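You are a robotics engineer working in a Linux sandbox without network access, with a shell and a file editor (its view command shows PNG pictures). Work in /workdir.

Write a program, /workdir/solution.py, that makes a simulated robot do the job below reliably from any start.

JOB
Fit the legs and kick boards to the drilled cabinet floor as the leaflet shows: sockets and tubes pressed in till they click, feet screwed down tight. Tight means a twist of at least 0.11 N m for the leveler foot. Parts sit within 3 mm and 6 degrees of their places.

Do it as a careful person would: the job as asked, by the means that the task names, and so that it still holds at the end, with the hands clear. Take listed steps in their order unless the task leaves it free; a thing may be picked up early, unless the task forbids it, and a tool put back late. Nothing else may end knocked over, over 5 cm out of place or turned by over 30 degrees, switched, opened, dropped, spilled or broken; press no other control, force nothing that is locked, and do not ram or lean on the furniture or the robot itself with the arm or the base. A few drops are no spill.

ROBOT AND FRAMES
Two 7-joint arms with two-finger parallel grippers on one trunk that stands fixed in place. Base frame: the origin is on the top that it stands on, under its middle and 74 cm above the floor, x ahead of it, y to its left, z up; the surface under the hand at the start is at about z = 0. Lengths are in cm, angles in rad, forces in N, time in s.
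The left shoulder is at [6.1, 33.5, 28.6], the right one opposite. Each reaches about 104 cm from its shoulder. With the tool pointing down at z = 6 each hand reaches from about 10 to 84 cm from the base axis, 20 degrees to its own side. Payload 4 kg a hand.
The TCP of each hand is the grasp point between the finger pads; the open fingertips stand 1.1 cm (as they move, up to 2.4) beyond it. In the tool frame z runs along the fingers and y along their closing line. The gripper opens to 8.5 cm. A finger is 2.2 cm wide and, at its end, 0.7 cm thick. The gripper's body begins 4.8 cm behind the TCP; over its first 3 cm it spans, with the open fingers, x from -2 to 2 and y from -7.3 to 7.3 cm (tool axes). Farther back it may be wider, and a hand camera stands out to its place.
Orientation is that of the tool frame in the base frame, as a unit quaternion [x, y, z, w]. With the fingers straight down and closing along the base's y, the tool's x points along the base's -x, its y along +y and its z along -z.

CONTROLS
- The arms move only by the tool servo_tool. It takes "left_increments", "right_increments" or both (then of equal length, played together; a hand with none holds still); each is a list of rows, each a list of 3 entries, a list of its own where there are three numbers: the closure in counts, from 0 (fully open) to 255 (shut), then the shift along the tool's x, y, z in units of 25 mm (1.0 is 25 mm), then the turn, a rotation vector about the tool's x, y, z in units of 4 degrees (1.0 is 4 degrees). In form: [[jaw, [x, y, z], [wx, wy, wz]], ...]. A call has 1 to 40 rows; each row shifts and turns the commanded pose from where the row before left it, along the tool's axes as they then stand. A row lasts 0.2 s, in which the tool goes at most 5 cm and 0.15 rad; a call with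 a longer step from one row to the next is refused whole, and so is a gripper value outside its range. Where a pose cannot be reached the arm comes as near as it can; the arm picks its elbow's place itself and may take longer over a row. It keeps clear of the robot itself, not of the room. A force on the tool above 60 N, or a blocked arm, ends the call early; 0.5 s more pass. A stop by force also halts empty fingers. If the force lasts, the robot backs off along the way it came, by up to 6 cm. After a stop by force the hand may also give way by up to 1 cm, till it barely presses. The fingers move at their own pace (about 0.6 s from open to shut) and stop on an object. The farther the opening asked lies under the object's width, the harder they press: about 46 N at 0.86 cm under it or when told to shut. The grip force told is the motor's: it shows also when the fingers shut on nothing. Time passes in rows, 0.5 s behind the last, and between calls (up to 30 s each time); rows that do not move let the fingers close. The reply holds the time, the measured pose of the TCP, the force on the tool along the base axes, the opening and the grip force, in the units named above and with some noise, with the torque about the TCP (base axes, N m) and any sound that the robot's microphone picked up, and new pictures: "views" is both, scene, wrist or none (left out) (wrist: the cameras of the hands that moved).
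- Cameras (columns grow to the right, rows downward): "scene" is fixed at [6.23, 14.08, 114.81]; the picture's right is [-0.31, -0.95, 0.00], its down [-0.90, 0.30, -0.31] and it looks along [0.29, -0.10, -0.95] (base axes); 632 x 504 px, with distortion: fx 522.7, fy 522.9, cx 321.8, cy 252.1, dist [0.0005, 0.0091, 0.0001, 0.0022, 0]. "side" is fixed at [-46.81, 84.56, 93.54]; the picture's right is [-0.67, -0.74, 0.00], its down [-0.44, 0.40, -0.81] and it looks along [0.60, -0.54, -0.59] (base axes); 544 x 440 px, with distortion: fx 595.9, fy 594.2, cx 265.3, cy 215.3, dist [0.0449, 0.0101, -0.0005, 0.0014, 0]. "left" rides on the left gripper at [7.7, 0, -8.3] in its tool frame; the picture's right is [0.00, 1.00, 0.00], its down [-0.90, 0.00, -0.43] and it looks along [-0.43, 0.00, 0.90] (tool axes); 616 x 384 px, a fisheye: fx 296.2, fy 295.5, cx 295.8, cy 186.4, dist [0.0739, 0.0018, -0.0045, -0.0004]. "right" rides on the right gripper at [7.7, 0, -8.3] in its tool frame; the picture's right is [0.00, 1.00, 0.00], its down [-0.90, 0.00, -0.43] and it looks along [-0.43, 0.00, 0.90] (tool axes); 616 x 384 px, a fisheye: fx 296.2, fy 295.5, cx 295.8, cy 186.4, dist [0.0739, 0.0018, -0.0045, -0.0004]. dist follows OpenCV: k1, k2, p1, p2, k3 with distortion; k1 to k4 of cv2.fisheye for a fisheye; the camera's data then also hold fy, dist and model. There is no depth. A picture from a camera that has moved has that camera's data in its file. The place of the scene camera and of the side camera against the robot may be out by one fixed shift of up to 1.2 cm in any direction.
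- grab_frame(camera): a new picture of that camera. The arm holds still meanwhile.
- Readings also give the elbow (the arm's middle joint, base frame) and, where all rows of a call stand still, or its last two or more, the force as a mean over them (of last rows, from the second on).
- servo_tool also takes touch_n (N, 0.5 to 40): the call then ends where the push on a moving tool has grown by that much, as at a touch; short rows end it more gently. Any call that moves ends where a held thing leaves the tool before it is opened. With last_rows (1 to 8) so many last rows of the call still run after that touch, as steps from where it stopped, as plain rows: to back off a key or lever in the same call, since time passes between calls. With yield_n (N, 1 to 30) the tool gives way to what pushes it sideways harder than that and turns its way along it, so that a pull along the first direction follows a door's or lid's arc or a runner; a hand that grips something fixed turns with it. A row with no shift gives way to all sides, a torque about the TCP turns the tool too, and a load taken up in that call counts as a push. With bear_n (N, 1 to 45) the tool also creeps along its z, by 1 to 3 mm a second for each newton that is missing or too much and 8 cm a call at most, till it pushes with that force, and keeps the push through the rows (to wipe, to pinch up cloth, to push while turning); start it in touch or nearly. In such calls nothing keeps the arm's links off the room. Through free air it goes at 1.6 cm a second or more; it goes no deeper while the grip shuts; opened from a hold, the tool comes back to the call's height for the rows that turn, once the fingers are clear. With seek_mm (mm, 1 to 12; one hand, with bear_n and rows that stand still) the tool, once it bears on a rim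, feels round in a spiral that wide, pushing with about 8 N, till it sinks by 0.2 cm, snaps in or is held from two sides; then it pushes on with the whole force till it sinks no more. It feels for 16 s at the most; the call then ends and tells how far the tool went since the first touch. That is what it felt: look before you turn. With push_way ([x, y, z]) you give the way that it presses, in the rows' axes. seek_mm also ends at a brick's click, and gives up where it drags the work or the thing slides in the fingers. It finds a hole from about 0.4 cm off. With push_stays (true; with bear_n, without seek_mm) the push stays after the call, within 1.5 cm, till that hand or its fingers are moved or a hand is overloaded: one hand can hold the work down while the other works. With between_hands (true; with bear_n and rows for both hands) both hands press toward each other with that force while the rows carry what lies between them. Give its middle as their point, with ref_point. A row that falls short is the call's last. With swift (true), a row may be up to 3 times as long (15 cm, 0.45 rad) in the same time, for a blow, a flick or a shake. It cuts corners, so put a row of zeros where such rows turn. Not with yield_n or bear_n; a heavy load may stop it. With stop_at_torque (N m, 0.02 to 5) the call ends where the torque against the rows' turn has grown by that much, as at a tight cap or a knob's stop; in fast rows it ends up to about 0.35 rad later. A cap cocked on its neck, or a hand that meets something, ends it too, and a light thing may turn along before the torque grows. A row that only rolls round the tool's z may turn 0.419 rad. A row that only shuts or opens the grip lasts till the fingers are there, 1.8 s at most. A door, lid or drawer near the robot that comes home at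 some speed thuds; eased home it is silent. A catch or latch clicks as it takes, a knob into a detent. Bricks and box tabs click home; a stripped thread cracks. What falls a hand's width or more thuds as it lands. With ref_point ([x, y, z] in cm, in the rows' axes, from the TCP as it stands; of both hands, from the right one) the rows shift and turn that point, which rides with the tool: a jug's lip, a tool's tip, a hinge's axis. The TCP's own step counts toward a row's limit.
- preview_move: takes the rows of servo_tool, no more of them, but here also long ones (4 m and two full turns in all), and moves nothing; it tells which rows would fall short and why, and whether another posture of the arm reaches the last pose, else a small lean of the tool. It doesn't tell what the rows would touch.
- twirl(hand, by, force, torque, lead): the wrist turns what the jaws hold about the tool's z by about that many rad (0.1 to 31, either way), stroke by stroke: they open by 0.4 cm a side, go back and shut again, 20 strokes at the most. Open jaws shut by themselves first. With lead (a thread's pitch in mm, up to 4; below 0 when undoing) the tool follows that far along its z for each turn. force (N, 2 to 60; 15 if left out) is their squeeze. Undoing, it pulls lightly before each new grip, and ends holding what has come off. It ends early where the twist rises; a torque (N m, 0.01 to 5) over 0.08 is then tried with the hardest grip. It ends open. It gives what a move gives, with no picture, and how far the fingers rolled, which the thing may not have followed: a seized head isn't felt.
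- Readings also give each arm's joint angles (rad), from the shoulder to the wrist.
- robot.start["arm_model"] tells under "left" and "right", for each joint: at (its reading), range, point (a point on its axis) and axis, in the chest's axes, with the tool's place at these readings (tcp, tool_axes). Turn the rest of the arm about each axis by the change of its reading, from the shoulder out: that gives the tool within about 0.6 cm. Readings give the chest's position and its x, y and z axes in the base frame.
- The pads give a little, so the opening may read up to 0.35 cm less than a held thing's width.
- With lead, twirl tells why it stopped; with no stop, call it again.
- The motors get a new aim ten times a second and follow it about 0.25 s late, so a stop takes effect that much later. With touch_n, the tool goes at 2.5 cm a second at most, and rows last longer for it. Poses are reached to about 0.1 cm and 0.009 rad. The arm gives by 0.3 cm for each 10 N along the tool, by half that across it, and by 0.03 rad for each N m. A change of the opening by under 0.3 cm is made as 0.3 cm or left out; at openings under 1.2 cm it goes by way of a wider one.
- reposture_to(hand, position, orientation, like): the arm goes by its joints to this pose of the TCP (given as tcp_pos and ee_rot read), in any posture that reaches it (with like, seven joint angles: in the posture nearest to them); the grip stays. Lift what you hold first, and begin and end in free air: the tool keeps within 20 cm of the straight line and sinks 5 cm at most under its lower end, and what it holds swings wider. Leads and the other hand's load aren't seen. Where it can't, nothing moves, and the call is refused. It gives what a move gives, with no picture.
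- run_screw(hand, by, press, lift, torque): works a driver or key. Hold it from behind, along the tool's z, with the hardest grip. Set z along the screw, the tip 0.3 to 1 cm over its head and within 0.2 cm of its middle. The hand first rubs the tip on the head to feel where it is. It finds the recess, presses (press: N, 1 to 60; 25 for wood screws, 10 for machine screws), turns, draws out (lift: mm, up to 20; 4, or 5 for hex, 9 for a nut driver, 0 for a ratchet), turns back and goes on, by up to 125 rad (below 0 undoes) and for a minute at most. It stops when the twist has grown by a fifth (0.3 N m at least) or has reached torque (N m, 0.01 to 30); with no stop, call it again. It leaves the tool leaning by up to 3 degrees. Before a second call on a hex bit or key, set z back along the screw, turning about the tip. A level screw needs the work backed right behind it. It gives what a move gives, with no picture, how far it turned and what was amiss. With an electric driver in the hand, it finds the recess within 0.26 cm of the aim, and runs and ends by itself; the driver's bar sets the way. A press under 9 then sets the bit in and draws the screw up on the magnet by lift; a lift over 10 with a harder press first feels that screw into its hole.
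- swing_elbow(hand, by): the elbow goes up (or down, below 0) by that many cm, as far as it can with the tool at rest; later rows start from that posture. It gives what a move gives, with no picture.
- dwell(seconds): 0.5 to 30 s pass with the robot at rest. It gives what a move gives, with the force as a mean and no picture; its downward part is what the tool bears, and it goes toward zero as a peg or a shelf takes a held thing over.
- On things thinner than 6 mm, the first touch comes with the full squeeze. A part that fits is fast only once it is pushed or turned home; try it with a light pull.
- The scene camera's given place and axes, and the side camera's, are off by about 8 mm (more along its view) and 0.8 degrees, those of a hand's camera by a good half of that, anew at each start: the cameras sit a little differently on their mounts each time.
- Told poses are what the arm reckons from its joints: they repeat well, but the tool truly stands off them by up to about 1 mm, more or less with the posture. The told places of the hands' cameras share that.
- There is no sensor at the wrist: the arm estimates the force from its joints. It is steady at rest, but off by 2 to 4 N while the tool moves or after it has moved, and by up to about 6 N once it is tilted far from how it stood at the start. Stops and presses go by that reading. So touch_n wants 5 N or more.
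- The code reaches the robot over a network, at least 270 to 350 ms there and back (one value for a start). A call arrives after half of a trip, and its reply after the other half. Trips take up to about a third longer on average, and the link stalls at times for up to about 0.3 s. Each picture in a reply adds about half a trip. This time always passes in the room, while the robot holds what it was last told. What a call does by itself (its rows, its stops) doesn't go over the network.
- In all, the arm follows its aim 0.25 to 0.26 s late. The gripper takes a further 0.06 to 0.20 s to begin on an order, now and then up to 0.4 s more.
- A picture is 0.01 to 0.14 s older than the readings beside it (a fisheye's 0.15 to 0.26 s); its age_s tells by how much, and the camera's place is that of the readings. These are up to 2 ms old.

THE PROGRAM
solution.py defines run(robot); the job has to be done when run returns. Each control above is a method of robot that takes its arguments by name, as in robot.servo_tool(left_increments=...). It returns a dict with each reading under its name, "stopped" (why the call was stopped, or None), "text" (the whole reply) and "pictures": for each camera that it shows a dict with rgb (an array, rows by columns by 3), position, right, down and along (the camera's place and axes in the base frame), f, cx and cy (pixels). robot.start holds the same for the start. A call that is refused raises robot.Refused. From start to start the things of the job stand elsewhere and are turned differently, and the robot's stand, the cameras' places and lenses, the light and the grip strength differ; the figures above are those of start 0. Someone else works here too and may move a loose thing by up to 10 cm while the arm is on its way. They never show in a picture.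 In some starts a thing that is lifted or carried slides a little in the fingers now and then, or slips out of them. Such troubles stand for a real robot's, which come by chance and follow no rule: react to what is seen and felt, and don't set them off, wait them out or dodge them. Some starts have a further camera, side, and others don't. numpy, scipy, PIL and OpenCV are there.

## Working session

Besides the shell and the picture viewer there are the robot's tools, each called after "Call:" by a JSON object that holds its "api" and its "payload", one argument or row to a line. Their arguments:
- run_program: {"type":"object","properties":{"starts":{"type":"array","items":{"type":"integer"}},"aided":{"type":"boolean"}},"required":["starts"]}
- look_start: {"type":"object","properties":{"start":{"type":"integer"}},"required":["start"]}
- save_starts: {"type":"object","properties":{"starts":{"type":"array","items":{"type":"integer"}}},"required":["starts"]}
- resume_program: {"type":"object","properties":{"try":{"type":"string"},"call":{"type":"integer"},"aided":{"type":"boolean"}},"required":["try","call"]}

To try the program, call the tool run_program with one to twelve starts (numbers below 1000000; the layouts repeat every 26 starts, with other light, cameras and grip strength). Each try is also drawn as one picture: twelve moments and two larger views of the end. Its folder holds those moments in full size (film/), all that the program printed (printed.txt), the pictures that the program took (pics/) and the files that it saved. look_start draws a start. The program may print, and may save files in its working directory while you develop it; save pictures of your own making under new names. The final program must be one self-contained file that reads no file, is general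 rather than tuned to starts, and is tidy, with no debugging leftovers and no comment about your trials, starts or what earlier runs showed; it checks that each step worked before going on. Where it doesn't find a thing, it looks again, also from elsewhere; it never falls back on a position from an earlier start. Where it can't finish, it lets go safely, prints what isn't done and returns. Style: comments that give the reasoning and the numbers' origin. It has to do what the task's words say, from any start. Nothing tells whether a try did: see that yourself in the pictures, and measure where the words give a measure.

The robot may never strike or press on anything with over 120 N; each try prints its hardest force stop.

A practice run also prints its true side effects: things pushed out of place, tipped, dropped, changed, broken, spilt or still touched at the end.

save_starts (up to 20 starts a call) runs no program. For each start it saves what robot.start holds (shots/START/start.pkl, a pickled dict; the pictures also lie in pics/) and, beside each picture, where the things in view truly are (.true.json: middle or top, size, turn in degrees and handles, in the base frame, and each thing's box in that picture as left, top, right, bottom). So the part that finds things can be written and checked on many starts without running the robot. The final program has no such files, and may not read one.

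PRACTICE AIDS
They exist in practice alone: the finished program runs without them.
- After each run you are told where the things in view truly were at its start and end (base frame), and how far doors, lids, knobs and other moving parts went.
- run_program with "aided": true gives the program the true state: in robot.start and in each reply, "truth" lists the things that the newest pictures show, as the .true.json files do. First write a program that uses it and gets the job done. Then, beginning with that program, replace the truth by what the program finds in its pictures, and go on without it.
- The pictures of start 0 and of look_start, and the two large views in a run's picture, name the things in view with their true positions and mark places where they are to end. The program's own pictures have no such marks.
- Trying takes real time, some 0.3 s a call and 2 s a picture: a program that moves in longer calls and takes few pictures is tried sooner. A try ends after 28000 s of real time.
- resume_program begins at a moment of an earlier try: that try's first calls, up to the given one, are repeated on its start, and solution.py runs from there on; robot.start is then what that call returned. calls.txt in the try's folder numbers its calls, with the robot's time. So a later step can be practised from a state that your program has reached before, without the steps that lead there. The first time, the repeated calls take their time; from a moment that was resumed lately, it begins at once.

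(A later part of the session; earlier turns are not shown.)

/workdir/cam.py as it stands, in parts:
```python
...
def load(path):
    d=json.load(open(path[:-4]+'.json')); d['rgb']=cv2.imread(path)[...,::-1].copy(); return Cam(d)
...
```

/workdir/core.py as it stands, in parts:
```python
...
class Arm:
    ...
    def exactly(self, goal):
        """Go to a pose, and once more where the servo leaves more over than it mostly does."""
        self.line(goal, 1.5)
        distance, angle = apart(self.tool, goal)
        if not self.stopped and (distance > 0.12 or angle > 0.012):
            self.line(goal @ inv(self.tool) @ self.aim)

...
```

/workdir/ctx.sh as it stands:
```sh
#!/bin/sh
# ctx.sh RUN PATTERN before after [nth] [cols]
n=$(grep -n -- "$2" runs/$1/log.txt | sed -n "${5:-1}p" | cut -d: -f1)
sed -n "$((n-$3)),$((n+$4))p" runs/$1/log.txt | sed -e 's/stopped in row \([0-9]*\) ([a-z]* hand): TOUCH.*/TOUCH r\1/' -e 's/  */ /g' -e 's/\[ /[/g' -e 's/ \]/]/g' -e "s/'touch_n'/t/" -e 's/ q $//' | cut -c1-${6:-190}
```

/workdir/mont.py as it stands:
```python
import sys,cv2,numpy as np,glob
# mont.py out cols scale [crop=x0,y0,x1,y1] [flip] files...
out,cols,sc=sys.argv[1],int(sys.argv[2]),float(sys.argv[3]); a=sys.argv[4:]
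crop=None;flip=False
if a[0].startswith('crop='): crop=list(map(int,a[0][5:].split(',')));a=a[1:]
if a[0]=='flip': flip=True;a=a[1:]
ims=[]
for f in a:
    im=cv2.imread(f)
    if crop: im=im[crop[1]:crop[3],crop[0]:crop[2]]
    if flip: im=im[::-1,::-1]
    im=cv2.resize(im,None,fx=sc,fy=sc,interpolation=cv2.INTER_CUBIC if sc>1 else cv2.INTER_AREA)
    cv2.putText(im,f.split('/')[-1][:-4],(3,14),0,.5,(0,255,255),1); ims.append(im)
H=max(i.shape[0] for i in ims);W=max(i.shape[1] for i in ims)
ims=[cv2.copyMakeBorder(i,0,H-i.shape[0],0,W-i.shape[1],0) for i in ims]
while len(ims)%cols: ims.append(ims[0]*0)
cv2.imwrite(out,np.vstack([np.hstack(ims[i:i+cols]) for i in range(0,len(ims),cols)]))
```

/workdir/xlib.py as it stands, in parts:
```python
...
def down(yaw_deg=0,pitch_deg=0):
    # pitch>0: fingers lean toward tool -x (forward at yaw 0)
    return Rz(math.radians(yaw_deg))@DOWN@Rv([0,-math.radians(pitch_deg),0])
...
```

```bash
cd /workdir && ./ctx.sh 016_start11 "SETBACK" 12 0 1; echo; ./ctx.sh 016_start11 "SETBACK" 24 0 2; echo; grep -n "ttilt 1[0-9][0-9]" runs/016_start*/log.txt | grep -v "load\|part" | head
```

```text
 #72 202s L servo5 {'bear_n': 35} at [36.7 -18.42 4.83] off [-0.01 -0.03 0.12] F [-7.3 11.9 34.6] w 3.69 q heard: snap
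 #73 204s L servo1 at [36.68 -18.38 4.82] off [0.02 -0.04 0.01] F [-0.3 0.4 -0.3] w 5.08
 #74 206s L servo4 at [36.66 -18.41 9.83] off [0.04 -0.01 2.] F [-0.3 -0.8 0.] w 5.08
 #75 207s L servo2 at [36.69 -18.41 11.81] off [0.01 -0.01 0.02] F [-1.5 0.6 -0.5] w 5.08
 #76 look 19 left
 floor True floor [28.8 -9.15 0.87] tilt 0.0 sc 0.81 ERR [0. 0.05 -0.03] ttilt 0 dyaw -0.5 change [-0.03 0.02 -0.] [-0.02 -0.05 0.02]
== checkpoint 76 socket t 207.2 cpu 22
> step socket
 > choose socket
 plan left cost 0.5 grip 0.0 [-8.88 -16.27 2.16] -> [21.73 -18.97 2.66] seat z [0.07 0.02 -1.] [0. -0. -1.] open 6.300000000000001 5.1
 > fetch 
 #77 209s L servo1 at [36.69 -18.39 11.8] off [0.01 -0.03 0.03] F [-1.5 0.7 -0.5] w 6.28
 !! SETBACK the left arm finds no free way

 #174 419s R repos at [33.11 -42.41 13.8] off [0. 0.02 -0.01] F [-0.5 1.9 0.] w 5.4 q [-0. 0.5 -0. 2. 0.3 1.1 -1.2] 
 #175 424s R repos at [27.51 -7.86 11.71] off [0.01 0.01 0.03] F [-1.3 0. 0.1] w 5.4 q [1.2 0.5 -0.1 2.1 0.6 0.9 -2.5] 
 #176 look 43 right
 part tube [28.5 -9.3 3.27] tilt 90.2 sc 0.61 ERR [-0.1 0. 0.07] ttilt 90 moved [-0.23 -0.23 0.01]
 #177 426s R servo3 at [27.2 -8.17 8.19] off [0.08 0.08 0.06] F [-1.4 -0.5 -0.1] w 5.4
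 #178 427s R servo1 at [27.39 -8.03 8.24] off [-0.03 0.02 0.07] F [-1.9 -0.4 0.] w 5.4
 #179 429s R servo7 {t: 8} at [27.35 -7.97 4.74] off [0.01 -0.04 0.07] F [-1.5 0.2 -1.3] w 5.4
 #180 431s R servo1 at [27.36 -7.97 4.77] off [0. -0.04 0.04] F [-1.3 0.4 -1.4] w 2.76
 #181 433s R servo4 at [27.34 -8.06 11.78] off [0.02 0.05 0.03] F [-1.7 0.6 0.4] w 2.76
 > insert right 
 #182 438s R repos at [18.31 -16.87 14.13] off [-0.06 -0.01 0.03] F [-0.8 1.7 0.] w 2.76 q [0.2 0.6 0.2 2.3 -0.6 1.2 -1.1] 
 #183 441s R repos at [37.07 -19.73 13.05] off [0. -0.02 0.02] F [-2.1 1.9 -0.3] w 2.76 q [-0.3 0.8 0. 2. -0.8 1.3 -0.3] 
 #184 look 44 right
 floor True floor [28.83 -9.18 0.87] tilt 0.1 sc 0.73 ERR [0.03 -0.08 -0.03] ttilt 0 dyaw 0.3 change [0.1 -0.01 -0.03] [0.03 -0.08 -0.07]
 load tube [36.65 -18.39 11.21] tilt 0.3 sc 0.73 ERR [0.05 -0.19 -0.09] ttilt 180 change [0.14 -0.01 -0.03] [-0. 0.1 0.1]
 #185 443s R servo1 at [37.15 -19.74 11.64] off [-0.04 0.03 0.04] F [-1.9 3.7 0.3] w 2.76
 #186 446s R servo10 {t: 6} at [37.13 -19.75 10.2] off [-0.02 0.04 -0.02] F [-1.8 1.6 1.5] w 2.76
 #187 448s R servo5 {t: 8} at [37.12 -19.78 8.65] off [-0.01 0.07 -0.37] F [-2. 1.7 8.2] w 2.76
 #188 449s R servo1 {t: 8} at [37.13 -19.78 8.65] off [-0.02 0.07 -0.37] F [-1.7 3. 0.7] w 2.76 q TOUCH r1
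 #189 451s R servo5 {'bear_n': 35} at [37.14 -19.78 8.6] off [-0.01 0. 0.05] F [-2. 0.7 34.8] w 2.72
 #190 453s R servo5 {'bear_n': 45} at [37.13 -19.79 8.56] off [0.01 0.01 0.04] F [-1.1 -0.7 43.4] w 2.72
 #191 456s R servo12 at [37.12 -19.69 6.86] off [0.01 -0.1 0.] F [-2.8 0.6 45.7] w 2.72
 #192 457s R servo1 at [37.09 -19.64 6.94] off [0.04 -0.15 1.62] F [-2.6 5.7 5.9] w 2.72
 #193 458s R servo1 at [37.1 -19.85 8.29] off [0.03 0.06 0.27] F [-3.4 6.5 -1.1] w 2.72
 !! SETBACK a tube does not click

runs/016_start11/log.txt:555:    tube [ 37.15 -23.97   1.4 ] tilt 90.2 sc 0.41 ERR [ 1.05 -4.77 -5.5 ] ttilt 180
runs/016_start11/log.txt:617:    tube [ 37.15 -23.97   1.4 ] tilt 90.2 sc 0.41 ERR [ 1.05 -4.77 -5.5 ] ttilt 180
```

View /workdir/runs/016_start11/film.png

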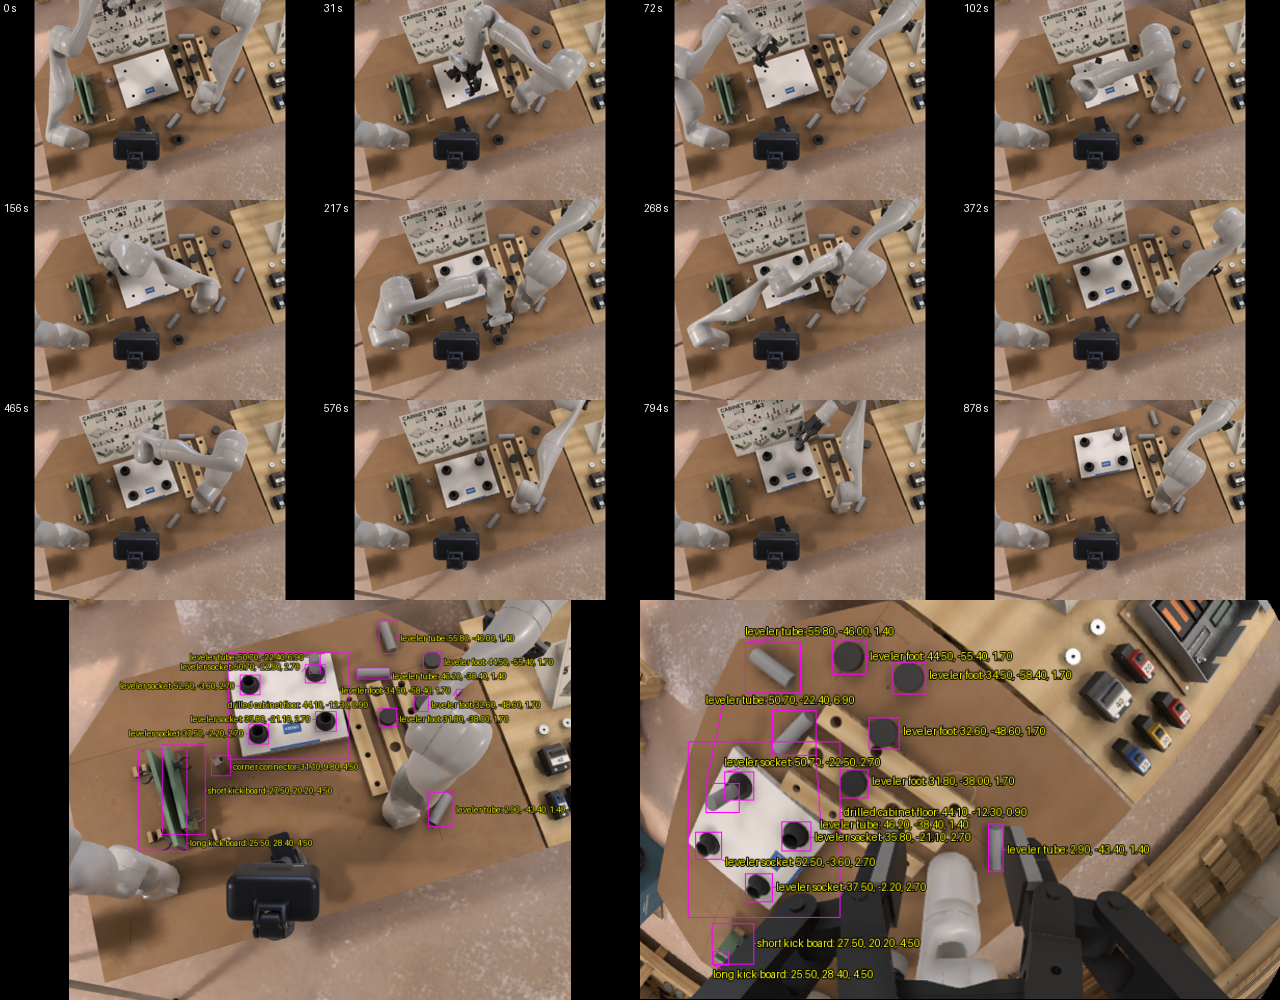

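```bash
cd /workdir && sed -n '/checkpoint.*tube/,/does not click/p' runs/016_start11/log.txt | grep "ends\|plan\|load\|part\|look" | sed -e 's/  */ /g' | cut -c1-150 | head -44; ./ctx.sh 016_start11 "SETBACK" 12 0 4
```

```text
 #127 look 28 right
 ends 0.00 -> 0.12 [ 15.51 -59.32 1.44] [-0.66 0.75 -0.01]
 part tube [ 15.51 -59.32 1.44] tilt 90.6 sc 0.57 ERR [ 0.11 -0.12 0.04] ttilt 90 moved [ 0.06 -0.01 -0.02]
 #129 look 29 right
 part tube [ 15.31 -59.22 1.41] tilt 90.3 sc 0.53 ERR [-0.09 -0.02 0.01] ttilt 90 moved [-0.21 0.1 -0.03]
 #131 look 30 right
 ends 0.12 -> 0.23 [ 15.46 -59.28 1.4 ] [-0.66 0.75 -0.01]
 part tube [ 15.46 -59.28 1.4 ] tilt 90.4 sc 0.57 ERR [ 0.06 -0.08 0. ] ttilt 90 moved [ 0.15 -0.06 -0.01]
 #135 look 31 left
 ends 0.00 -> 0.12 [ 1.56 -16.6 1.38] [ 0.6 -0.8 0.01]
 part tube [ 1.56 -16.6 1.38] tilt 89.4 sc 0.77 ERR [-0.04 0. -0.02] ttilt 90 moved [-0.07 0.14 -0.01]
 #137 look 32 left
 ends 0.12 -> 0.22 [ 1.51 -16.59 1.37] [ 0.6 -0.8 0.02]
 part tube [ 1.51 -16.59 1.37] tilt 89.1 sc 0.78 ERR [-0.09 0.01 -0.03] ttilt 90 moved [-0.05 0.01 -0.01]
 #141 look 33 right
 ends 0.01 -> 0.12 [ 46.12 -38.68 1.4 ] [0.25 0.97 0.01]
 part tube [ 46.12 -38.68 1.4 ] tilt 89.3 sc 0.59 ERR [-0.08 -0.28 0. ] ttilt 90 moved [-0.07 -0.23 0. ]
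 #144 look 34 right
 ends 0.12 -> 0.22 [ 46.17 -38.46 1.4 ] [0.25 0.97 0.02]
 part tube [ 46.17 -38.46 1.4 ] tilt 88.8 sc 0.69 ERR [-0.03 -0.06 -0. ] ttilt 90 moved [ 0.05 0.22 -0. ]
 #146 look 35 right
 ends 0.00 -> 0.06 [ 2.99 -43.47 1.4 ] [-0.68 0.74 -0. ]
 part tube [ 2.99 -43.47 1.4 ] tilt 90.1 sc 0.57 ERR [ 0.09 -0.07 -0. ] ttilt 90 moved [-0. 0.1 -0.02]
 #149 look 36 right
 part tube [ 2.8 -43.38 1.39] tilt 90.4 sc 0.57 ERR [-0.1 0.02 -0.01] ttilt 90 moved [-0.19 0.09 -0.01]
 #151 look 37 right
 ends 0.06 -> 0.13 [ 2.93 -43.44 1.38] [-0.67 0.74 -0.02]
 part tube [ 2.93 -43.44 1.38] tilt 91.2 sc 0.63 ERR [ 0.03 -0.04 -0.02] ttilt 90 moved [ 0.13 -0.06 -0.01]
 plan right cost 6.7 grip 0.5 [ 15.46 -59.28 1.4 ] -> [28.74 -9.16 3.2 ] STAGE z [-0.17 0.19 -0.97] [ 0.18 -0.18 -0.97] open 5.4 4.199999999999999
 #154 look 38 right
 part tube [ 15.49 -59.32 1.43] tilt 90.0 sc 0.64 ERR [ 0.09 -0.12 0.03] ttilt 90 moved [ 0.03 -0.04 0.03]
 #161 look 39 right
 ends 0.23 -> 0.40 [28.8 -9.25 7.18] [-0.71 0.71 -0. ]
 load tube [28.8 -9.25 7.18] tilt 90.2 sc 0.56 ERR [-0. 0.05 -0.02] ttilt 90 change [1.48 0.04 2.62] [ -0.2 179.7 -0.1]
 #167 look 40 right
 ends 0.13 -> 0.19 [ 2.93 -43.41 1.37] [-0.68 0.74 -0.02]
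 part tube [ 2.93 -43.41 1.37] tilt 91.4 sc 0.61 ERR [ 0.03 -0.01 -0.03] ttilt 90 moved [-0. 0.03 -0. ]
 #170 look 41 right
 part tube [ 2.85 -43.44 1.36] tilt 91.7 sc 0.60 ERR [-0.05 -0.04 -0.04] ttilt 90 moved [-0.08 -0.02 -0.01]
 #172 look 42 right
 ends 0.19 -> 0.25 [ 2.91 -43.41 1.37] [-0.67 0.74 -0.03]
 part tube [ 2.91 -43.41 1.37] tilt 91.5 sc 0.64 ERR [ 0.01 -0.01 -0.03] ttilt 90 moved [0.06 0.02 0. ]
 plan right cost 3.0 grip 0.5 [28.73 -9.07 3.26] -> [ 36.63 -18.33 6.86] seat z [ 0.35 -0.36 -0.86] [-0.26 0.83 -0.5 ] open 5.4 4.199999999999999
 #176 look 43 right
 load tube [36.66 -18.42 11.29] tilt 0.4 sc 0.48 ERR [0.56 1.08 -0.11] ttilt 178 change [0.09 -0.02 0.03] [0.1 -0.1 -0.1]
 #231 541s R servo1 at [37.27 -17.21 12.14] off [0.01 -0.01 0.03] F [1. 2.4 0.3] w 2.68
 #232 543s R servo10 {t: 6} at [37.33 -17.24 11.58] off [-0.05 0.02 -0.91] F [0.3 1.9 0.9] w 2.68 q TOUCH r7
 #233 544s R servo1 at [37.27 -17.24 12.33] off [0.06 0. -0.05] F [0.5 1.8 -0.2] w 2.68
 #234 look 53 right
 floor True floor [28.83 -9.16 0.95] tilt 0.0 sc 0.75 ERR [0.03 -0.06 0.05] ttilt 0 dyaw 0.1 change [0.01 -0.02 0.] [-0.04 0.03 0.03]
 load tube [36.24 -19.42 10.2] tilt 2.5 sc 0.57 ERR [0.14 0.08 0.1] ttilt 178 change [-0.99 0.1 0.71] [-0.3 2.3 -0.1]
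 #235 546s R servo1 at [37.75 -16.09 11.92] off [0.01 -0.04 -0.] F [0.4 1.7 0.1] w 2.68
 #236 548s R servo10 {t: 6} at [37.75 -16.08 10.46] off [0.01 -0.05 -0.04] F [-0.2 1.4 1.4] w 2.68
 #237 550s R servo5 {t: 8} at [37.76 -16.07 9.] off [-0. -0.06 -0.48] F [-0.2 0.9 1.1] w 2.68 q TOUCH r5
 #238 552s R servo5 {'bear_n': 35} at [37.9 -15.9 8.79] off [-0.14 -0.17 0.21] F [0.1 3.4 32.1] w 2.6
 TEXT servo_tool ['stopped in row 5 (right hand): the held thing left the tool; the commanded pose is now the measured one']
 !! SETBACK a tube has slipped out of the fingers
```

```bash
cd /workdir && ./ctx.sh 016_start24 "SETBACK" 7 0 1; ./ctx.sh 016_start14 "SETBACK" 7 0 1;  ./ctx.sh 016_start14 "SETBACK" 7 0 3; grep -n "leaflet\|racks" runs/016_start14/log.txt | head -5; grep -n "leaflet\|racks\|foot " runs/016_start12/log.txt | head -8;
```

```text
 > fetch 
 #179 434s L servo1 at [24.62 56.29 43.4] off [0.05 0. 0.01] F [0.3 0.7 -1.5] w 5.37
 #180 438s R repos at [50.36 -22.49 30.59] off [-0.02 0.04 -0.01] F [-6.3 1.5 0.4] w 4.24 q [-0.2 0.4 -0.1 1.4 -0.5 1.5 1.1] 
 #181 442s R repos at [24.66 -56.31 43.41] off [-0. 0.02 0.] F [-1.2 1.9 2.6] w 4.24 q [-0.9 -0.1 0. 1.6 0. 1.6 0.] 
 #182 446s L repos at [56.75 29.07 38.99] off [-0.05 0.07 -0.02] F [-0.9 0.7 -1.9] w 5.37 q [-0.1 0.3 -0.5 1.4 0.4 1.3 0.9] 
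 #183 450s L repos at [36.43 -30.17 37.12] off [0.03 0.01 0.08] F [0.5 2.6 0.1] w 5.37 q [0.7 0.6 -0.9 1.2 0.8 0.9 1.7] 
 REFUSED reposture_to it found no way there; nothing moved
 !! SETBACK the left arm refuses a move: it found no way there; nothing moved
 #120 292s R repos at [2.18 -60.98 16.41] off [0.05 -0.05 -0.03] F [1. 0.5 0.4] w 5.09 q [-1.8 0.4 0.1 1.9 -0.1 1.2 -0.1] 
 #121 look 29 right
 ends 0.01 -> 0.23 [9.3 -45.44 1.34] [-0.42 -0.91 0.02]
 part tube [9.3 -45.44 1.34] tilt 89.0 sc 0.65 ERR [0.1 0.06 -0.06] ttilt 90 moved [0.06 0.02 0.01]
 #122 298s R repos at [34.54 -94.32 11.32] off [-0.04 -0.02 -0.06] F [-2.9 -0.2 1.1] w 5.09 q [-1.3 1. 0. 1. -0.5 1.1 -1.6] 
 #123 look 30 right
 part tube [45.41 -94.38 1.43] tilt 90.1 sc 0.03 ERR [21.61 -31.38 0.03] ttilt 90 moved [0. 0. 0.]
 !! SETBACK a tube is not where it was
 tube [9.3 -45.44 1.34] tilt 89.0 sc 0.65 ERR [0.1 0.06 -0.06] ttilt 90
 tube [68.95 -37.57 1.41] tilt 90.1 sc 0.75 ERR [17.45 -11.27 0.01] ttilt 90
== checkpoint 135 tube t 332.1 cpu 25
> step tube
 #136 342s R repos at [52.69 -41.82 16.41] off [-0.03 -0.03 -0.04] F [-1.1 -1. 1.7] w 5.09 q [0. 0.4 0.5 2. -0.9 0.6 -1.7] 
 #137 look 36 right
 part tube [68.95 -37.57 1.41] tilt 90.1 sc 0.15 ERR [17.45 -11.27 0.01] ttilt 90 moved [0. 0. 0.]
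 !! SETBACK a tube is not where it was
42:  racks [ 37.49 -47.57   0.9 ] tilt 0.0 sc 0.75
43:  leaflet [ 55.01 -17.04   6.8 ] tilt 0.0 sc 0.70
46:  racks [ 32.45 -27.55   0.9 ] tilt 0.0 sc 0.68
47:  leaflet [47.67  3.77  6.8 ] tilt 0.0 sc 0.68
48:  leaflet [ 26.06 -94.73   6.8 ] tilt 0.0 sc 0.58
51:  foot [11.28 -1.49  1.7 ] tilt 0.1 sc 0.82 ERR [-0.02  0.01 -0.  ] ttilt 0
54:  foot [ 35.88 -39.8    1.65] tilt 0.5 sc 0.71 ERR [-0.02 -0.1  -0.05] ttilt 0
57:  foot [ -0.13 -22.92   1.67] tilt 0.5 sc 0.68 ERR [-0.03 -0.02 -0.03] ttilt 0
63:  foot [ 15.36 -35.65   1.75] tilt 6.2 sc 0.51 ERR [-0.04 -0.05 -0.05] ttilt 6
431:== checkpoint 269 foot t 627.8 cpu 31
```

```bash
cd /workdir && python3 mont.py v/a.png 2 1 runs/016_start11/look039.png runs/016_start11/look044.png runs/016_start14/look036.png runs/016_start23/look054.png; cat devlib.py
```

```text
# development only: fake robot start + logging wrapper
import pickle, numpy as np
class FakeRobot:
    class Refused(Exception): pass
    def __init__(s,i): s.start=pickle.load(open(f'/workdir/shots/{i}/start.pkl','rb'))
import glob, math
import core
from core import *
KIND={'drilled cabinet floor':'floor','long kick board':'long board','short kick board':'short board','corner connector':'connector','leveler socket':'socket','leveler tube':'tube','leveler foot':'foot'}
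def true_thing(t):
    k=KIND[t['name']]; c=np.array(t['centre']); yaw=t['yaw']*DEG
    if k=='floor': p=flat(c[0],c[1],yaw)
    elif k in BOARDS: p=flat(c[0],c[1],yaw,c[2]-4.5)@shift([0,-2.35,0])
    elif k=='connector': p=flat(c[0],c[1],yaw,c[2]-4.5)@shift([-.4,-.4,0])
    elif k=='tube' and t['tilt']>60: p=flat(c[0],c[1],yaw,c[2])@turn(Y,math.pi/2)@shift([0,0,-4.55])
    else: p=shift(c-[0,0,height(k)/2])
    th=Thing(k,p); th.true=t; return th
class Stub:
    class Refused(Exception): pass
def surveys(): return sorted(glob.glob('/workdir/runs/*/survey.pkl'),key=lambda f:int(f.split('start')[1].split('/')[0]))
def load_survey(f):
    if isinstance(f,int): f=glob.glob(f'/workdir/runs/*_start{f}/survey.pkl')[0]
    D=pickle.load(open(f,'rb')); r=Stub(); r.start=D['start']
    arms={s:Arm(r,s) for s in ('left','right')}; views=[]
    for d in D['data']:
        for s,a in arms.items(): a.q,a.tool,a.width=d['q'][s],d['tool'][s],d['width'][s]
        v=View(d['picture'],arms[d['side']],arms.values()); v.tag=d['tag']; views.append(v)
    tr=[]
    for t in D['truth']:
        if t['name'] in KIND and not any(u.true['name']==t['name'] and length(np.subtract(u.true['centre'],t['centre']))<1 for u in tr): tr.append(true_thing(t))
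    return arms,views,tr
def grid(ims,cols,out='/workdir/v/a.png',sc=1):
    ims=[cv2.resize(np.clip(i,0,255).astype(np.uint8),None,fx=sc,fy=sc,interpolation=cv2.INTER_AREA if sc<1 else cv2.INTER_CUBIC) for i in ims]
    ims=[np.dstack([i]*3) if i.ndim==2 else i for i in ims]
    H=max(i.shape[0] for i in ims);W=max(i.shape[1] for i in ims)
    ims=[cv2.copyMakeBorder(i,0,H-i.shape[0],0,W-i.shape[1],0) for i in ims]
    while len(ims)%cols: ims.append(ims[0]*0)
    cv2.imwrite(out,np.vstack([np.hstack(ims[i:i+cols]) for i in range(0,len(ims),cols)])[...,::-1])
def draw(view,things,solids=(),zoom=None,size=60,sc=4,reach=2):
    """picture (crop round zoom point) with model edges in green and found edges in red"""
    im=view.rgb
    if zoom is not None:
        c=view.pixels(np.asarray(zoom,float)); x0,y0=int(c[0])-size,int(c[1])-size
        im=cv2.warpAffine(im,np.float32([[sc,0,-(x0-.5)*sc-.5],[0,sc,-(y0-.5)*sc-.5]]),(2*size*sc,2*size*sc),flags=cv2.INTER_CUBIC)
    else: x0=y0=0; im=cv2.resize(im,None,fx=sc,fy=sc,interpolation=cv2.INTER_CUBIC)
    im=np.ascontiguousarray(255*(np.clip(im,0,255)/255)**0.7).astype(np.uint8)
    for t in things:
        f=edges(t,view,list(solids),reach)
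        for p,m,s in zip(view.pixels(f.points),f.miss,f.strength):
            u=(p-[x0,y0]+.5)*sc-.5
            cv2.circle(im,(int(round(u[0])),int(round(u[1]))),1,(0,255,0) if s>.3 and abs(m)<.8 else (255,255,0) if s>.3 else (255,0,0),-1)
    return im
def calibrated(f):
    arms,views,tr=load_survey(f)
    T=[t for t in tr if t.kind=='floor'][0]; fl=Thing('floor',T.pose)
    for r in (14,5): fit(fl,views,[],[2,2,0,0,0,.1],reach=r,mounts=list(arms.values()))
    return arms,views,tr,fl
np.set_printoptions(precision=2,suppress=True,linewidth=170)
def load_look(run,i):
    """-> job (state just before the fit), view, truth"""
    import os
    d=glob.glob(f'/workdir/runs/{run}*')[0] if not os.path.isdir(f'/workdir/runs/{run}') else f'/workdir/runs/{run}'
    L=pickle.load(open(f'{d}/look{i:03d}.pkl','rb')); job=pickle.loads(L['state'])
    for p in job.things():
        for k,v in vars(Thing('tube',None)).items():
            if not hasattr(p,k): setattr(p,k,v if k!='home' else p.seat is not None)
    for p in job.parts:
        if p.seat is not None: p.seat=min(SEATS[p.kind],key=lambda s:length(place(s)-place(p.seat)))
    pic=dict(L['picture'],rgb=cv2.imread(f'{d}/look{i:03d}.png')[...,::-1])
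    arm=[a for a in job.arms if a.side==L['side']][0]
    return job,View(pic,arm,job.arms),L['truth']
def nearest(job,xy,kind=None): return min([p for p in job.parts if kind in (None,p.kind)],key=lambda p:length(p.middle()[:2]-xy))
```

View /workdir/v/a.png

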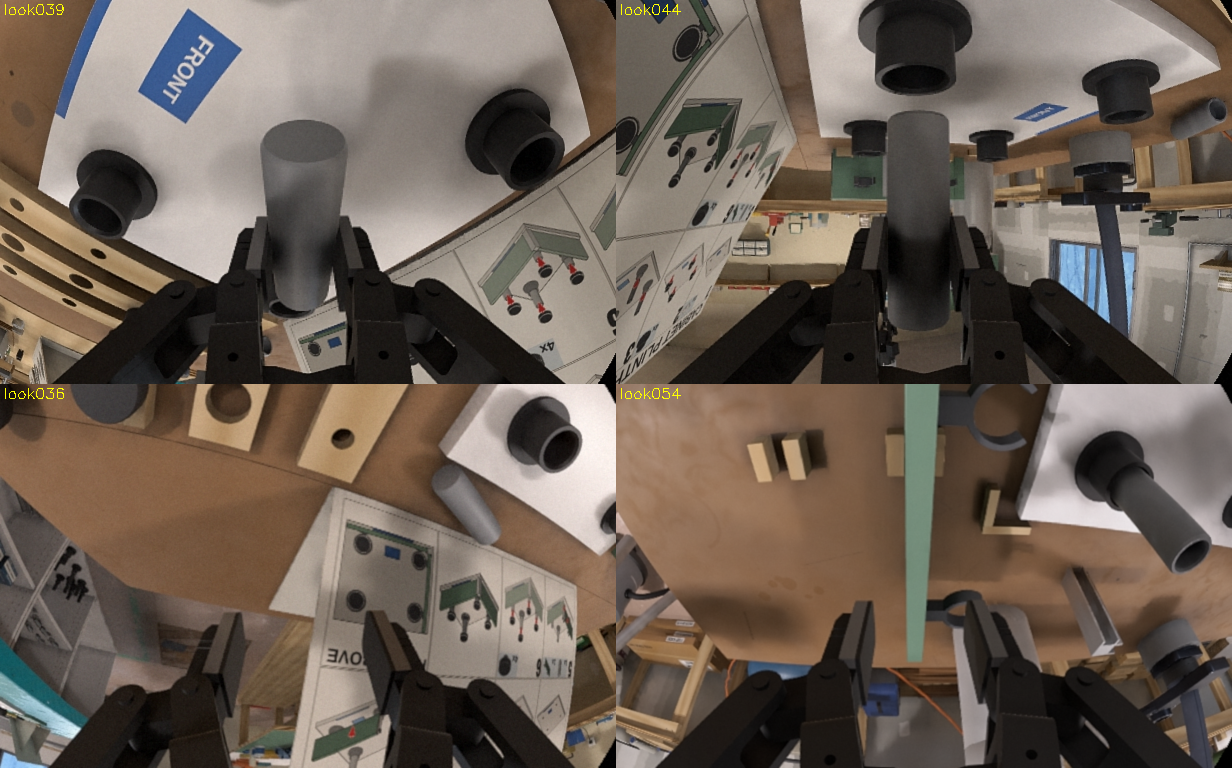

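```bash
cd /workdir && for f in runs/01[1-6]_*/log.txt; do awk -v f=$f '/load tube/{l=$0} /bear_n/{ if (l ~ /ttilt 1[67][0-9]|ttilt 180/) print f, $1, $5,$6, ($0 ~ /snap/ ? "SNAP":"-") } /> fetch/{l=""}' $f; done; echo; sed -n '/SETBACK a tube has slipped/,$p' runs/016_start11/log.txt | grep -n "stopped\|SETBACK\|plan\|floor " | sed -e 's/  */ /g' | cut -c1-170 | tail -28
```

```text
runs/012_start10/log.txt #150 {'bear_n': 35} -
runs/012_start10/log.txt #151 {'bear_n': 45} -
runs/012_start7/log.txt #151 {'bear_n': 35} -
runs/012_start7/log.txt #152 {'bear_n': 45} -
runs/016_start11/log.txt #189 {'bear_n': 35} -
runs/016_start11/log.txt #190 {'bear_n': 45} -
runs/016_start11/log.txt #204 {'bear_n': 35} -
runs/016_start11/log.txt #205 {'bear_n': 45} -
runs/016_start11/log.txt #238 {'bear_n': 35} -

254: #346 789s R servo1 at [ 42.42 -21.78 13.09] off [ 0.69 -0.56 -1.65] F [-1.9 2.7 0.9] w 2.76 q stopped in row 1 (right hand): the arm was blocked (hand on something o
255: #347 791s R servo22 {'touch_n': 6} at [ 42.44 -21.74 13.08] off [ 0.67 -0.6 -3.14] F [-2.4 2.2 0.2] w 2.76 q stopped in row 4 (right hand): TOUCH; the commanded pose
258: floor True floor [ 35.87 -12.16 0.89] tilt 0.1 sc 0.66 ERR [ 0.07 -0.06 -0.01] ttilt 0 dyaw -0.0 change [ 1.11 -0.24 -0.01] [-0.02 0.01 -1.16]
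262: #352 796s R servo1 at [ 43.13 -22.24 13.05] off [ 0.72 -0.6 -1.61] F [-3.3 2.5 1.9] w 2.76 q stopped in row 1 (right hand): the arm was blocked (hand on something ou
263: #353 798s R servo22 {'touch_n': 6} at [ 43.22 -22.19 13.08] off [ 0.63 -0.65 -3.14] F [-3.5 2.4 2. ] w 2.76 q stopped in row 4 (right hand): TOUCH; the commanded pos
266: floor True floor [ 36.85 -12.39 0.83] tilt 0.1 sc 0.66 ERR [ 0.15 -0.09 -0.07] ttilt 0 dyaw -0.2 change [ 0.97 -0.23 -0.06] [ 0.01 0.05 -1.14]
269: #357 803s R servo2 at [ 44.01 -22.27 13.06] off [ 0.81 -1.05 -1.62] F [-2.1 4.2 1.6] w 2.76 q stopped in row 2 (right hand): the arm was blocked (hand on something o
270: #358 804s R servo23 {'touch_n': 6} at [ 44.04 -22.24 13.05] off [ 0.78 -1.08 -3.11] F [-1.8 3.7 1.1] w 2.76 q stopped in row 3 (right hand): TOUCH; the commanded pos
273: floor True floor [ 37.54 -12.39 0.9 ] tilt 0.1 sc 0.62 ERR [ 0.04 -0.09 0. ] ttilt 0 dyaw -1.1 change [ 0.69 -0.01 0.07] [-0.01 -0.03 -0.89]
277: #363 810s R servo1 at [ 45. -22.45 13.09] off [ 0.65 -0.83 -1.62] F [-3.7 3.8 0.7] w 2.76 q stopped in row 1 (right hand): the arm was blocked (hand on something out
278: #364 812s R servo22 {'touch_n': 6} at [ 45.01 -22.44 13.07] off [ 0.64 -0.84 -3.1 ] F [-3.8 4.3 0.6] w 2.76 q stopped in row 4 (right hand): TOUCH; the commanded pos
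281: floor True floor [ 38.93 -12.28 0.88] tilt 0.1 sc 0.67 ERR [ 0.03 -0.08 -0.02] ttilt 0 dyaw 0.3 change [ 1.39 0.12 -0.02] [ 0.03 -0.01 -0.61]
285: #369 818s R servo1 at [ 45.78 -22.35 13.05] off [ 0.77 -0.64 -1.55] F [-2.1 5.3 2.3] w 2.76 q stopped in row 1 (right hand): the arm was blocked (hand on something o
286: #370 820s R servo22 {'touch_n': 6} at [ 45.81 -22.3 13.03] off [ 0.74 -0.69 -3.03] F [-1.7 5.1 1.5] w 2.76 q stopped in row 4 (right hand): TOUCH; the commanded pose
289: floor True floor [ 39.52 -12.29 0.88] tilt 0.1 sc 0.69 ERR [ 0.02 -0.09 -0.02] ttilt 0 dyaw -0.5 change [ 0.59 -0.01 -0.01] [ 0.04 -0. 0.22]
293: #375 825s R servo1 at [ 46.65 -22.54 13.07] off [ 0.55 -0.91 -1.61] F [-2.8 3.2 0.9] w 2.76 q stopped in row 1 (right hand): the arm was blocked (hand on something o
294: #376 827s R servo22 {'touch_n': 6} at [ 46.69 -22.51 13.06] off [ 0.51 -0.94 -3.1 ] F [-2.3 2.5 -0.2] w 2.76 q stopped in row 4 (right hand): TOUCH; the commanded po
297: floor True floor [ 40.73 -12.27 0.9 ] tilt 0.1 sc 0.71 ERR [ 0.13 -0.07 0. ] ttilt 0 dyaw -0.5 change [1.21 0.02 0.03] [-0.02 -0. -1.04]
301: #381 832s R servo1 at [ 47.81 -22.49 13.04] off [ 0.7 -0.61 -1.55] F [-0.1 5.5 2.2] w 2.76 q stopped in row 1 (right hand): the arm was blocked (hand on something ou
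302: #382 834s R servo22 {'touch_n': 6} at [ 47.86 -22.44 13.04] off [ 0.65 -0.66 -3.05] F [-0.3 4.1 0.6] w 2.76 q stopped in row 4 (right hand): TOUCH; the commanded pos
305: floor True floor [ 41.76 -12.31 0.89] tilt 0.1 sc 0.74 ERR [ 0.06 -0.11 -0.01] ttilt 0 dyaw 0.3 change [ 1.03 -0.04 -0.01] [-0. 0.02 -0.17]
309: #387 841s R servo1 at [ 48.4 -22.77 13.08] off [ 0.75 -0.59 -1.57] F [-1.3 4. 1.8] w 2.76 q stopped in row 1 (right hand): the arm was blocked (hand on something out
310: #388 842s R servo22 {'touch_n': 6} at [ 48.42 -22.75 13.07] off [ 0.73 -0.61 -3.06] F [-1.2 4.5 1.1] w 2.76 q stopped in row 4 (right hand): TOUCH; the commanded pos
313: floor True floor [ 42.61 -12.3 0.89] tilt 0.1 sc 0.71 ERR [ 0.11 -0.1 -0.01] ttilt 0 dyaw -0.5 change [0.85 0.01 0. ] [ 0.07 0. -0.82]
318: #393 848s R servo1 at [ 49.59 -23.18 13.11] off [ 0.67 -0.55 -1.68] F [-2.1 2.7 1. ] w 2.76 q stopped in row 1 (right hand): the arm was blocked (hand on something o
319: #394 850s R servo22 {'touch_n': 6} at [ 49.55 -23.15 13.1 ] off [ 0.71 -0.58 -3.17] F [-2.2 3.6 -0.3] w 2.76 q stopped in row 4 (right hand): TOUCH; the commanded po
321: !! SETBACK a tube does not go in
332: #401 866s R servo15 {'touch_n': 6} at [ 57.61 -45.95 3.37] off [-0.08 -0.01 -1.04] F [0. 3.4 0. ] w 2.76 q stopped in row 10 (right hand): TOUCH; the commanded pose 
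```

```bash
cd /workdir
cat > /tmp/c.py <<'EOF'
import pickle,glob,sys
for r in sys.argv[1:]:
    out=[]
    for f in sorted(glob.glob(f'/workdir/runs/{r}/look*.pkl')):
        L=pickle.load(open(f,'rb')); T={t['name']:t for t in L['truth']}
        c,fl=T.get('corner connector'),T.get('drilled cabinet floor')
        if c and fl and 6<c['centre'][2]<14:
            d=lambda n,o=0: int((T[n]['yaw']-fl['yaw']+o+180)%360-180) if n in T else '?'
            s=f"{int(fl['yaw'])}:{d('corner connector')}({d('long kick board')},{d('short kick board',90)})"
            if not out or out[-1][1]!=s: out.append((L['n'],s))
    print(r,' '.join(f'#{n} {s}' for n,s in out))
EOF
python3 /tmp/c.py 016_start1 016_start3 016_start6 016_start12 016_start18 016_start21 015_start8; sed -n '/checkpoint.*connector/,/checkpoint.*foot/p' runs/016_start6/log.txt | grep -v repos | sed -e 's/  */ /g' | cut -c1-200 | tail -12; echo; grep -h "load" runs/016_*/log.txt | sed -e 's/\[ */[/g' | awk '{n=split($0,a,"change "); split(a[2],b,"[][]"); split(b[2],c," "); split(b[4],d," "); if (c[1]^2+c[3]^2>0.09 && d[2]^2<10000) print}' | sed -e 's/  */ /g' | cut -c1-150 | head -20
```

```text
016_start1 #269 -93:-5(0,0) #295 -93:3(1,0) #305 -92:3(0,0) #323 -92:2(0,0) #333 -92:3(0,0) #354 -92:2(0,0) #364 -93:3(1,1)
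016_start3 #306 -84:-5(0,0) #324 -84:1(1,0) #334 -84:0(0,0) #362 -85:1(0,0) #383 -85:0(0,0) #393 -86:1(0,0)
016_start6 #288 -97:9(0,0) #317 -97:8(0,-1) #338 -98:7(0,0) #395 -98:6(0,0) #406 -100:6(0,-1)
016_start12 #261 -85:-6(0,0) #288 -85:-2(0,0) #298 -86:-2(0,0) #330 -86:-2(0,-1) #347 -87:-1(1,1) #357 -87:-2(0,0)
016_start18 #320 0:-6(0,1) #356 -3:-6(0,1) #387 -5:-6(0,0) #415 -6:-5(1,1)
016_start21 #278 -99:6(0,0) #470 -100:7(0,0) #500 -100:6(0,0)
015_start8 #317 -48:-1(0,0) #346 -51:-1(0,0) #392 -51:-1(0,-1) #402 -52:-1(0,0)
 floor True floor [37.9 16.88 0.85] tilt 0.2 sc 0.62 ERR [-0.1 -0.02 -0.05] ttilt 0 dyaw 0.1 change [-0.09 -0.05 -0.06] [-0.01 0.18 -0.21]
 load connector [28.51 31.21 17.27] tilt 0.3 sc 0.65 ERR [ 0.01 -0.09 -0.13] ttilt 0 dyaw 0.1 change [ 0.06 -0.1 0.01] [ 0. -0. 0.1]
 target [-13.46 -11.53 1.8 ] long board [28.68 16.77 6.41] tilt 0.1 sc 0.65 ERR [-0.02 -0.03 0.11] ttilt 0 dyaw 0.2 short board [40.47 27.73 6.25] tilt 0.2 sc 0.63 ERR [-0.03 0.03 -0.05] ttilt 0 dyaw 
 #283 685s L servo1 at [28.61 31.85 20.69] off [0.03 0.03 0. ] F [-1.1 1.4 3.6] w 2.56 q 
 #284 688s L servo11 {'touch_n': 6} at [28.64 31.93 19.21] off [ 0. -0.05 -0.02] F [-0.1 2.5 2.3] w 2.56 q 
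 #285 692s L servo14 {'touch_n': 8} at [28.65 31.94 13.56] off [-0.01 -0.06 0.03] F [-1.4 1.1 2.4] w 2.56 q 
 #286 693s L servo1 at [28.65 31.95 13.57] off [-0.01 -0.07 0.02] F [-1.4 1.1 2.7] w 4.04 q 
 #287 695s L servo4 at [28.6 32. 20.62] off [ 0.04 -0.12 -0.03] F [0.3 0.6 2. ] w 4.04 q 
 #288 look 57 left
 floor True floor [37.93 16.83 0.86] tilt 0.1 sc 0.61 ERR [-0.07 -0.07 -0.04] ttilt 0 dyaw 0.2 change [ 0.03 -0.05 0.01] [-0.12 -0.07 0.11]
 over 0.00 connector [28.42 31.11 6.27] tilt 0.1 sc 0.42 ERR [ 0.12 0.01 -0.03] ttilt 0 dyaw -8.9
== checkpoint 288 foot t 694.7 cpu 39

 load tube [21.86 -19.1 11.91] tilt 3.1 sc 0.36 ERR [0.26 -0.2 -1.19] ttilt 178 change [-0.56 -0.02 -0.41] [-0. 3.1 0.1]
 load tube [-9.25 11.24 5.99] tilt 80.7 sc 0.19 ERR [-0.45 -0.16 0.49] ttilt 87 change [-0.42 0.08 -0.51] [-0.3 -7.9 0.3]
 load tube [36.24 -19.42 10.2 ] tilt 2.5 sc 0.57 ERR [0.14 0.08 0.1 ] ttilt 178 change [-0.99 0.1 0.71] [-0.3 2.3 -0.1]
 load tube [20.7 21. 10.25] tilt 1.0 sc 0.55 ERR [0.1 0. 0.15] ttilt 0 change [-0.3 0.03 0.22] [-0.1 1.1 0. ]
 load tube [28.27 7.65 11.3 ] tilt 3.3 sc 0.51 ERR [0.07 0.15 -0. ] ttilt 0 change [0.22 -0.05 -0.21] [0.2 -3.3 -0.1]
 load tube [28.31 29.99 11.3 ] tilt 0.5 sc 0.70 ERR [-0.09 0.19 0.1 ] ttilt 3 change [-0.22 -0.01 0.33] [0.2 -0.1 -0.2]
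```

```bash
cd /workdir
./ctx.sh 016_start21 "SETBACK" 0 36 1 | grep -v "repos\|socket\|tube\|board" | cut -c1-150; ./ctx.sh 016_start4 "stopped on its way" 6 0 1; python3 mont.py v/a.png 3 0.7 runs/016_start21/look060.png runs/016_start21/look061.png runs/016_start21/look067.png runs/016_start23/look055.png runs/016_start23/look056.png runs/016_start23/look057.png runs/016_start5/look052.png runs/016_start5/look053.png runs/016_start21/look072.png
```

```text
 !! SETBACK the fingers missed a foot
> recover
 #315 815s R servo4 at [40.8 -59.78 10.85] off [0.06 0.01 0.01] F [-0.6 1.4 0.7] w 7.39
 > review 
 #317 look 61 right
 #319 look 62 right
 part foot [40.87 -59.74 1.8] tilt 1.0 sc 0.00 ERR [6.07 -0.14 0.1] ttilt 50 moved [0. 0. 0.]
 part foot [25.87 -56.54 1.8] tilt 1.1 sc 0.83 ERR [-0.03 -0.14 0.1] ttilt 0 moved [0.05 0.11 -0.]
 foot [25.87 -56.54 1.8] tilt 1.1 sc 0.83 ERR [-0.03 -0.14 0.1] ttilt 0
 foot [23.98 -41.76 1.8] tilt 4.0 sc 0.59 ERR [-0.02 -0.06 0.] ttilt 6
 foot [35.45 -59.72 1.7] tilt 0.7 sc 0.63 ERR [0.65 -0.12 -0.] ttilt 50
== checkpoint 319 foot t 823.8 cpu 40
> step foot
 > choose foot
 plan right cost 1.0 grip 0.0 [35.45 -59.72 1.7] -> [43.1 -13.36 12.82] seat z [0.01 0.01 -1.] [-0. -0. -1.] open 7.4 6.199999999999999
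 > fetch 
 #320 826s R servo1 at [37.96 -58.02 27.15] off [-0.01 -0. 0.05] F [-0.5 0.6 -0.2] w 7.39
 #322 look 63 right
 part foot [35.49 -59.7 1.69] tilt 3.2 sc 0.30 ERR [0.69 -0.1 -0.01] ttilt 50 moved [0.04 0.02 -0.01]
 #323 833s R servo3 at [35.46 -59.77 7.21] off [-0.01 -0.04 0.03] F [-0.2 0.9 1.6] w 7.39
 #324 835s R servo7 {t: 8} at [35.44 -59.88 3.7] off [0.01 0.07 0.04] F [0.4 1. 0.1] w 7.39
 #325 837s R servo1 at [35.47 -59.88 3.75] off [-0.02 0.07 -0.01] F [0.3 0.8 0.3] w 4.47
 #326 838s R servo4 at [35.41 -59.85 10.77] off [0.04 0.04 -0.03] F [0.7 1.6 1.1] w 4.47
 > insert right 
 #329 look 64 right
 floor True floor [37.25 -2.74 0.92] tilt 0.1 sc 0.72 ERR [-0.05 -0.14 0.02] ttilt 0 dyaw -0.5 change [-0.02 0.01 -0.09] [-0.11 0.01 -0.03]
 load foot [43.23 -13.26 15.21] tilt 0.3 sc 0.35 ERR [0.63 0.24 0.01] ttilt 50 change [-0.05 -0.09 0.] [0.1 0. 0.]
 #330 846s R servo2 at [41.82 -13.18 15.75] off [-0.02 -0.02 -0.03] F [0.8 2.2 0.1] w 4.47
 #331 848s R servo7 {t: 6} at [41.81 -13.22 15.17] off [-0.01 0.02 -0.45] F [1.9 1.7 1.] w 4.47 q TOUCH r6
 #332 849s R servo1 at [41.8 -13.17 15.87] off [0.01 -0.05 -0.] F [1.3 1.5 -0.7] w 4.47
 #333 850s R servo1 at [42.98 -13.39 15.69] off [0. -0. 0.03] F [0.1 1.1 0.] w 4.47
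 #334 852s R servo10 {t: 6} at [42.96 -13.38 15.05] off [0.02 -0.01 -0.83] F [0.3 1.7 0.2] w 4.47 q TOUCH r8
 tube [35.99 -34.44 1.42] tilt 90.7 sc 0.69 ERR [0.09 -0.04 0.02] ttilt 90
 tube [30.28 -53.89 1.39] tilt 90.1 sc 0.48 ERR [-5.62 -19.49 -0.01] ttilt 90
== checkpoint 282 tube t 731.1 cpu 56
> step tube
 TEXT reposture_to ['stopped (right hand): the held thing left the tool; the commanded pose is now the measured one']
 #283 734s R repos at [37.16 -86.79 28.61] off [-20.38 15.12 6.33] F [-1.3 0.1 1.5] w 5.57 q [-1.3 0.6 0. 1.3 -0.7 1.1 1.5] stopped (right hand): the held thing left the tool; the commanded 
 !! SETBACK the right arm was stopped on its way: stopped (right hand): the held thing left the tool; the commanded pose is now the measured one
```

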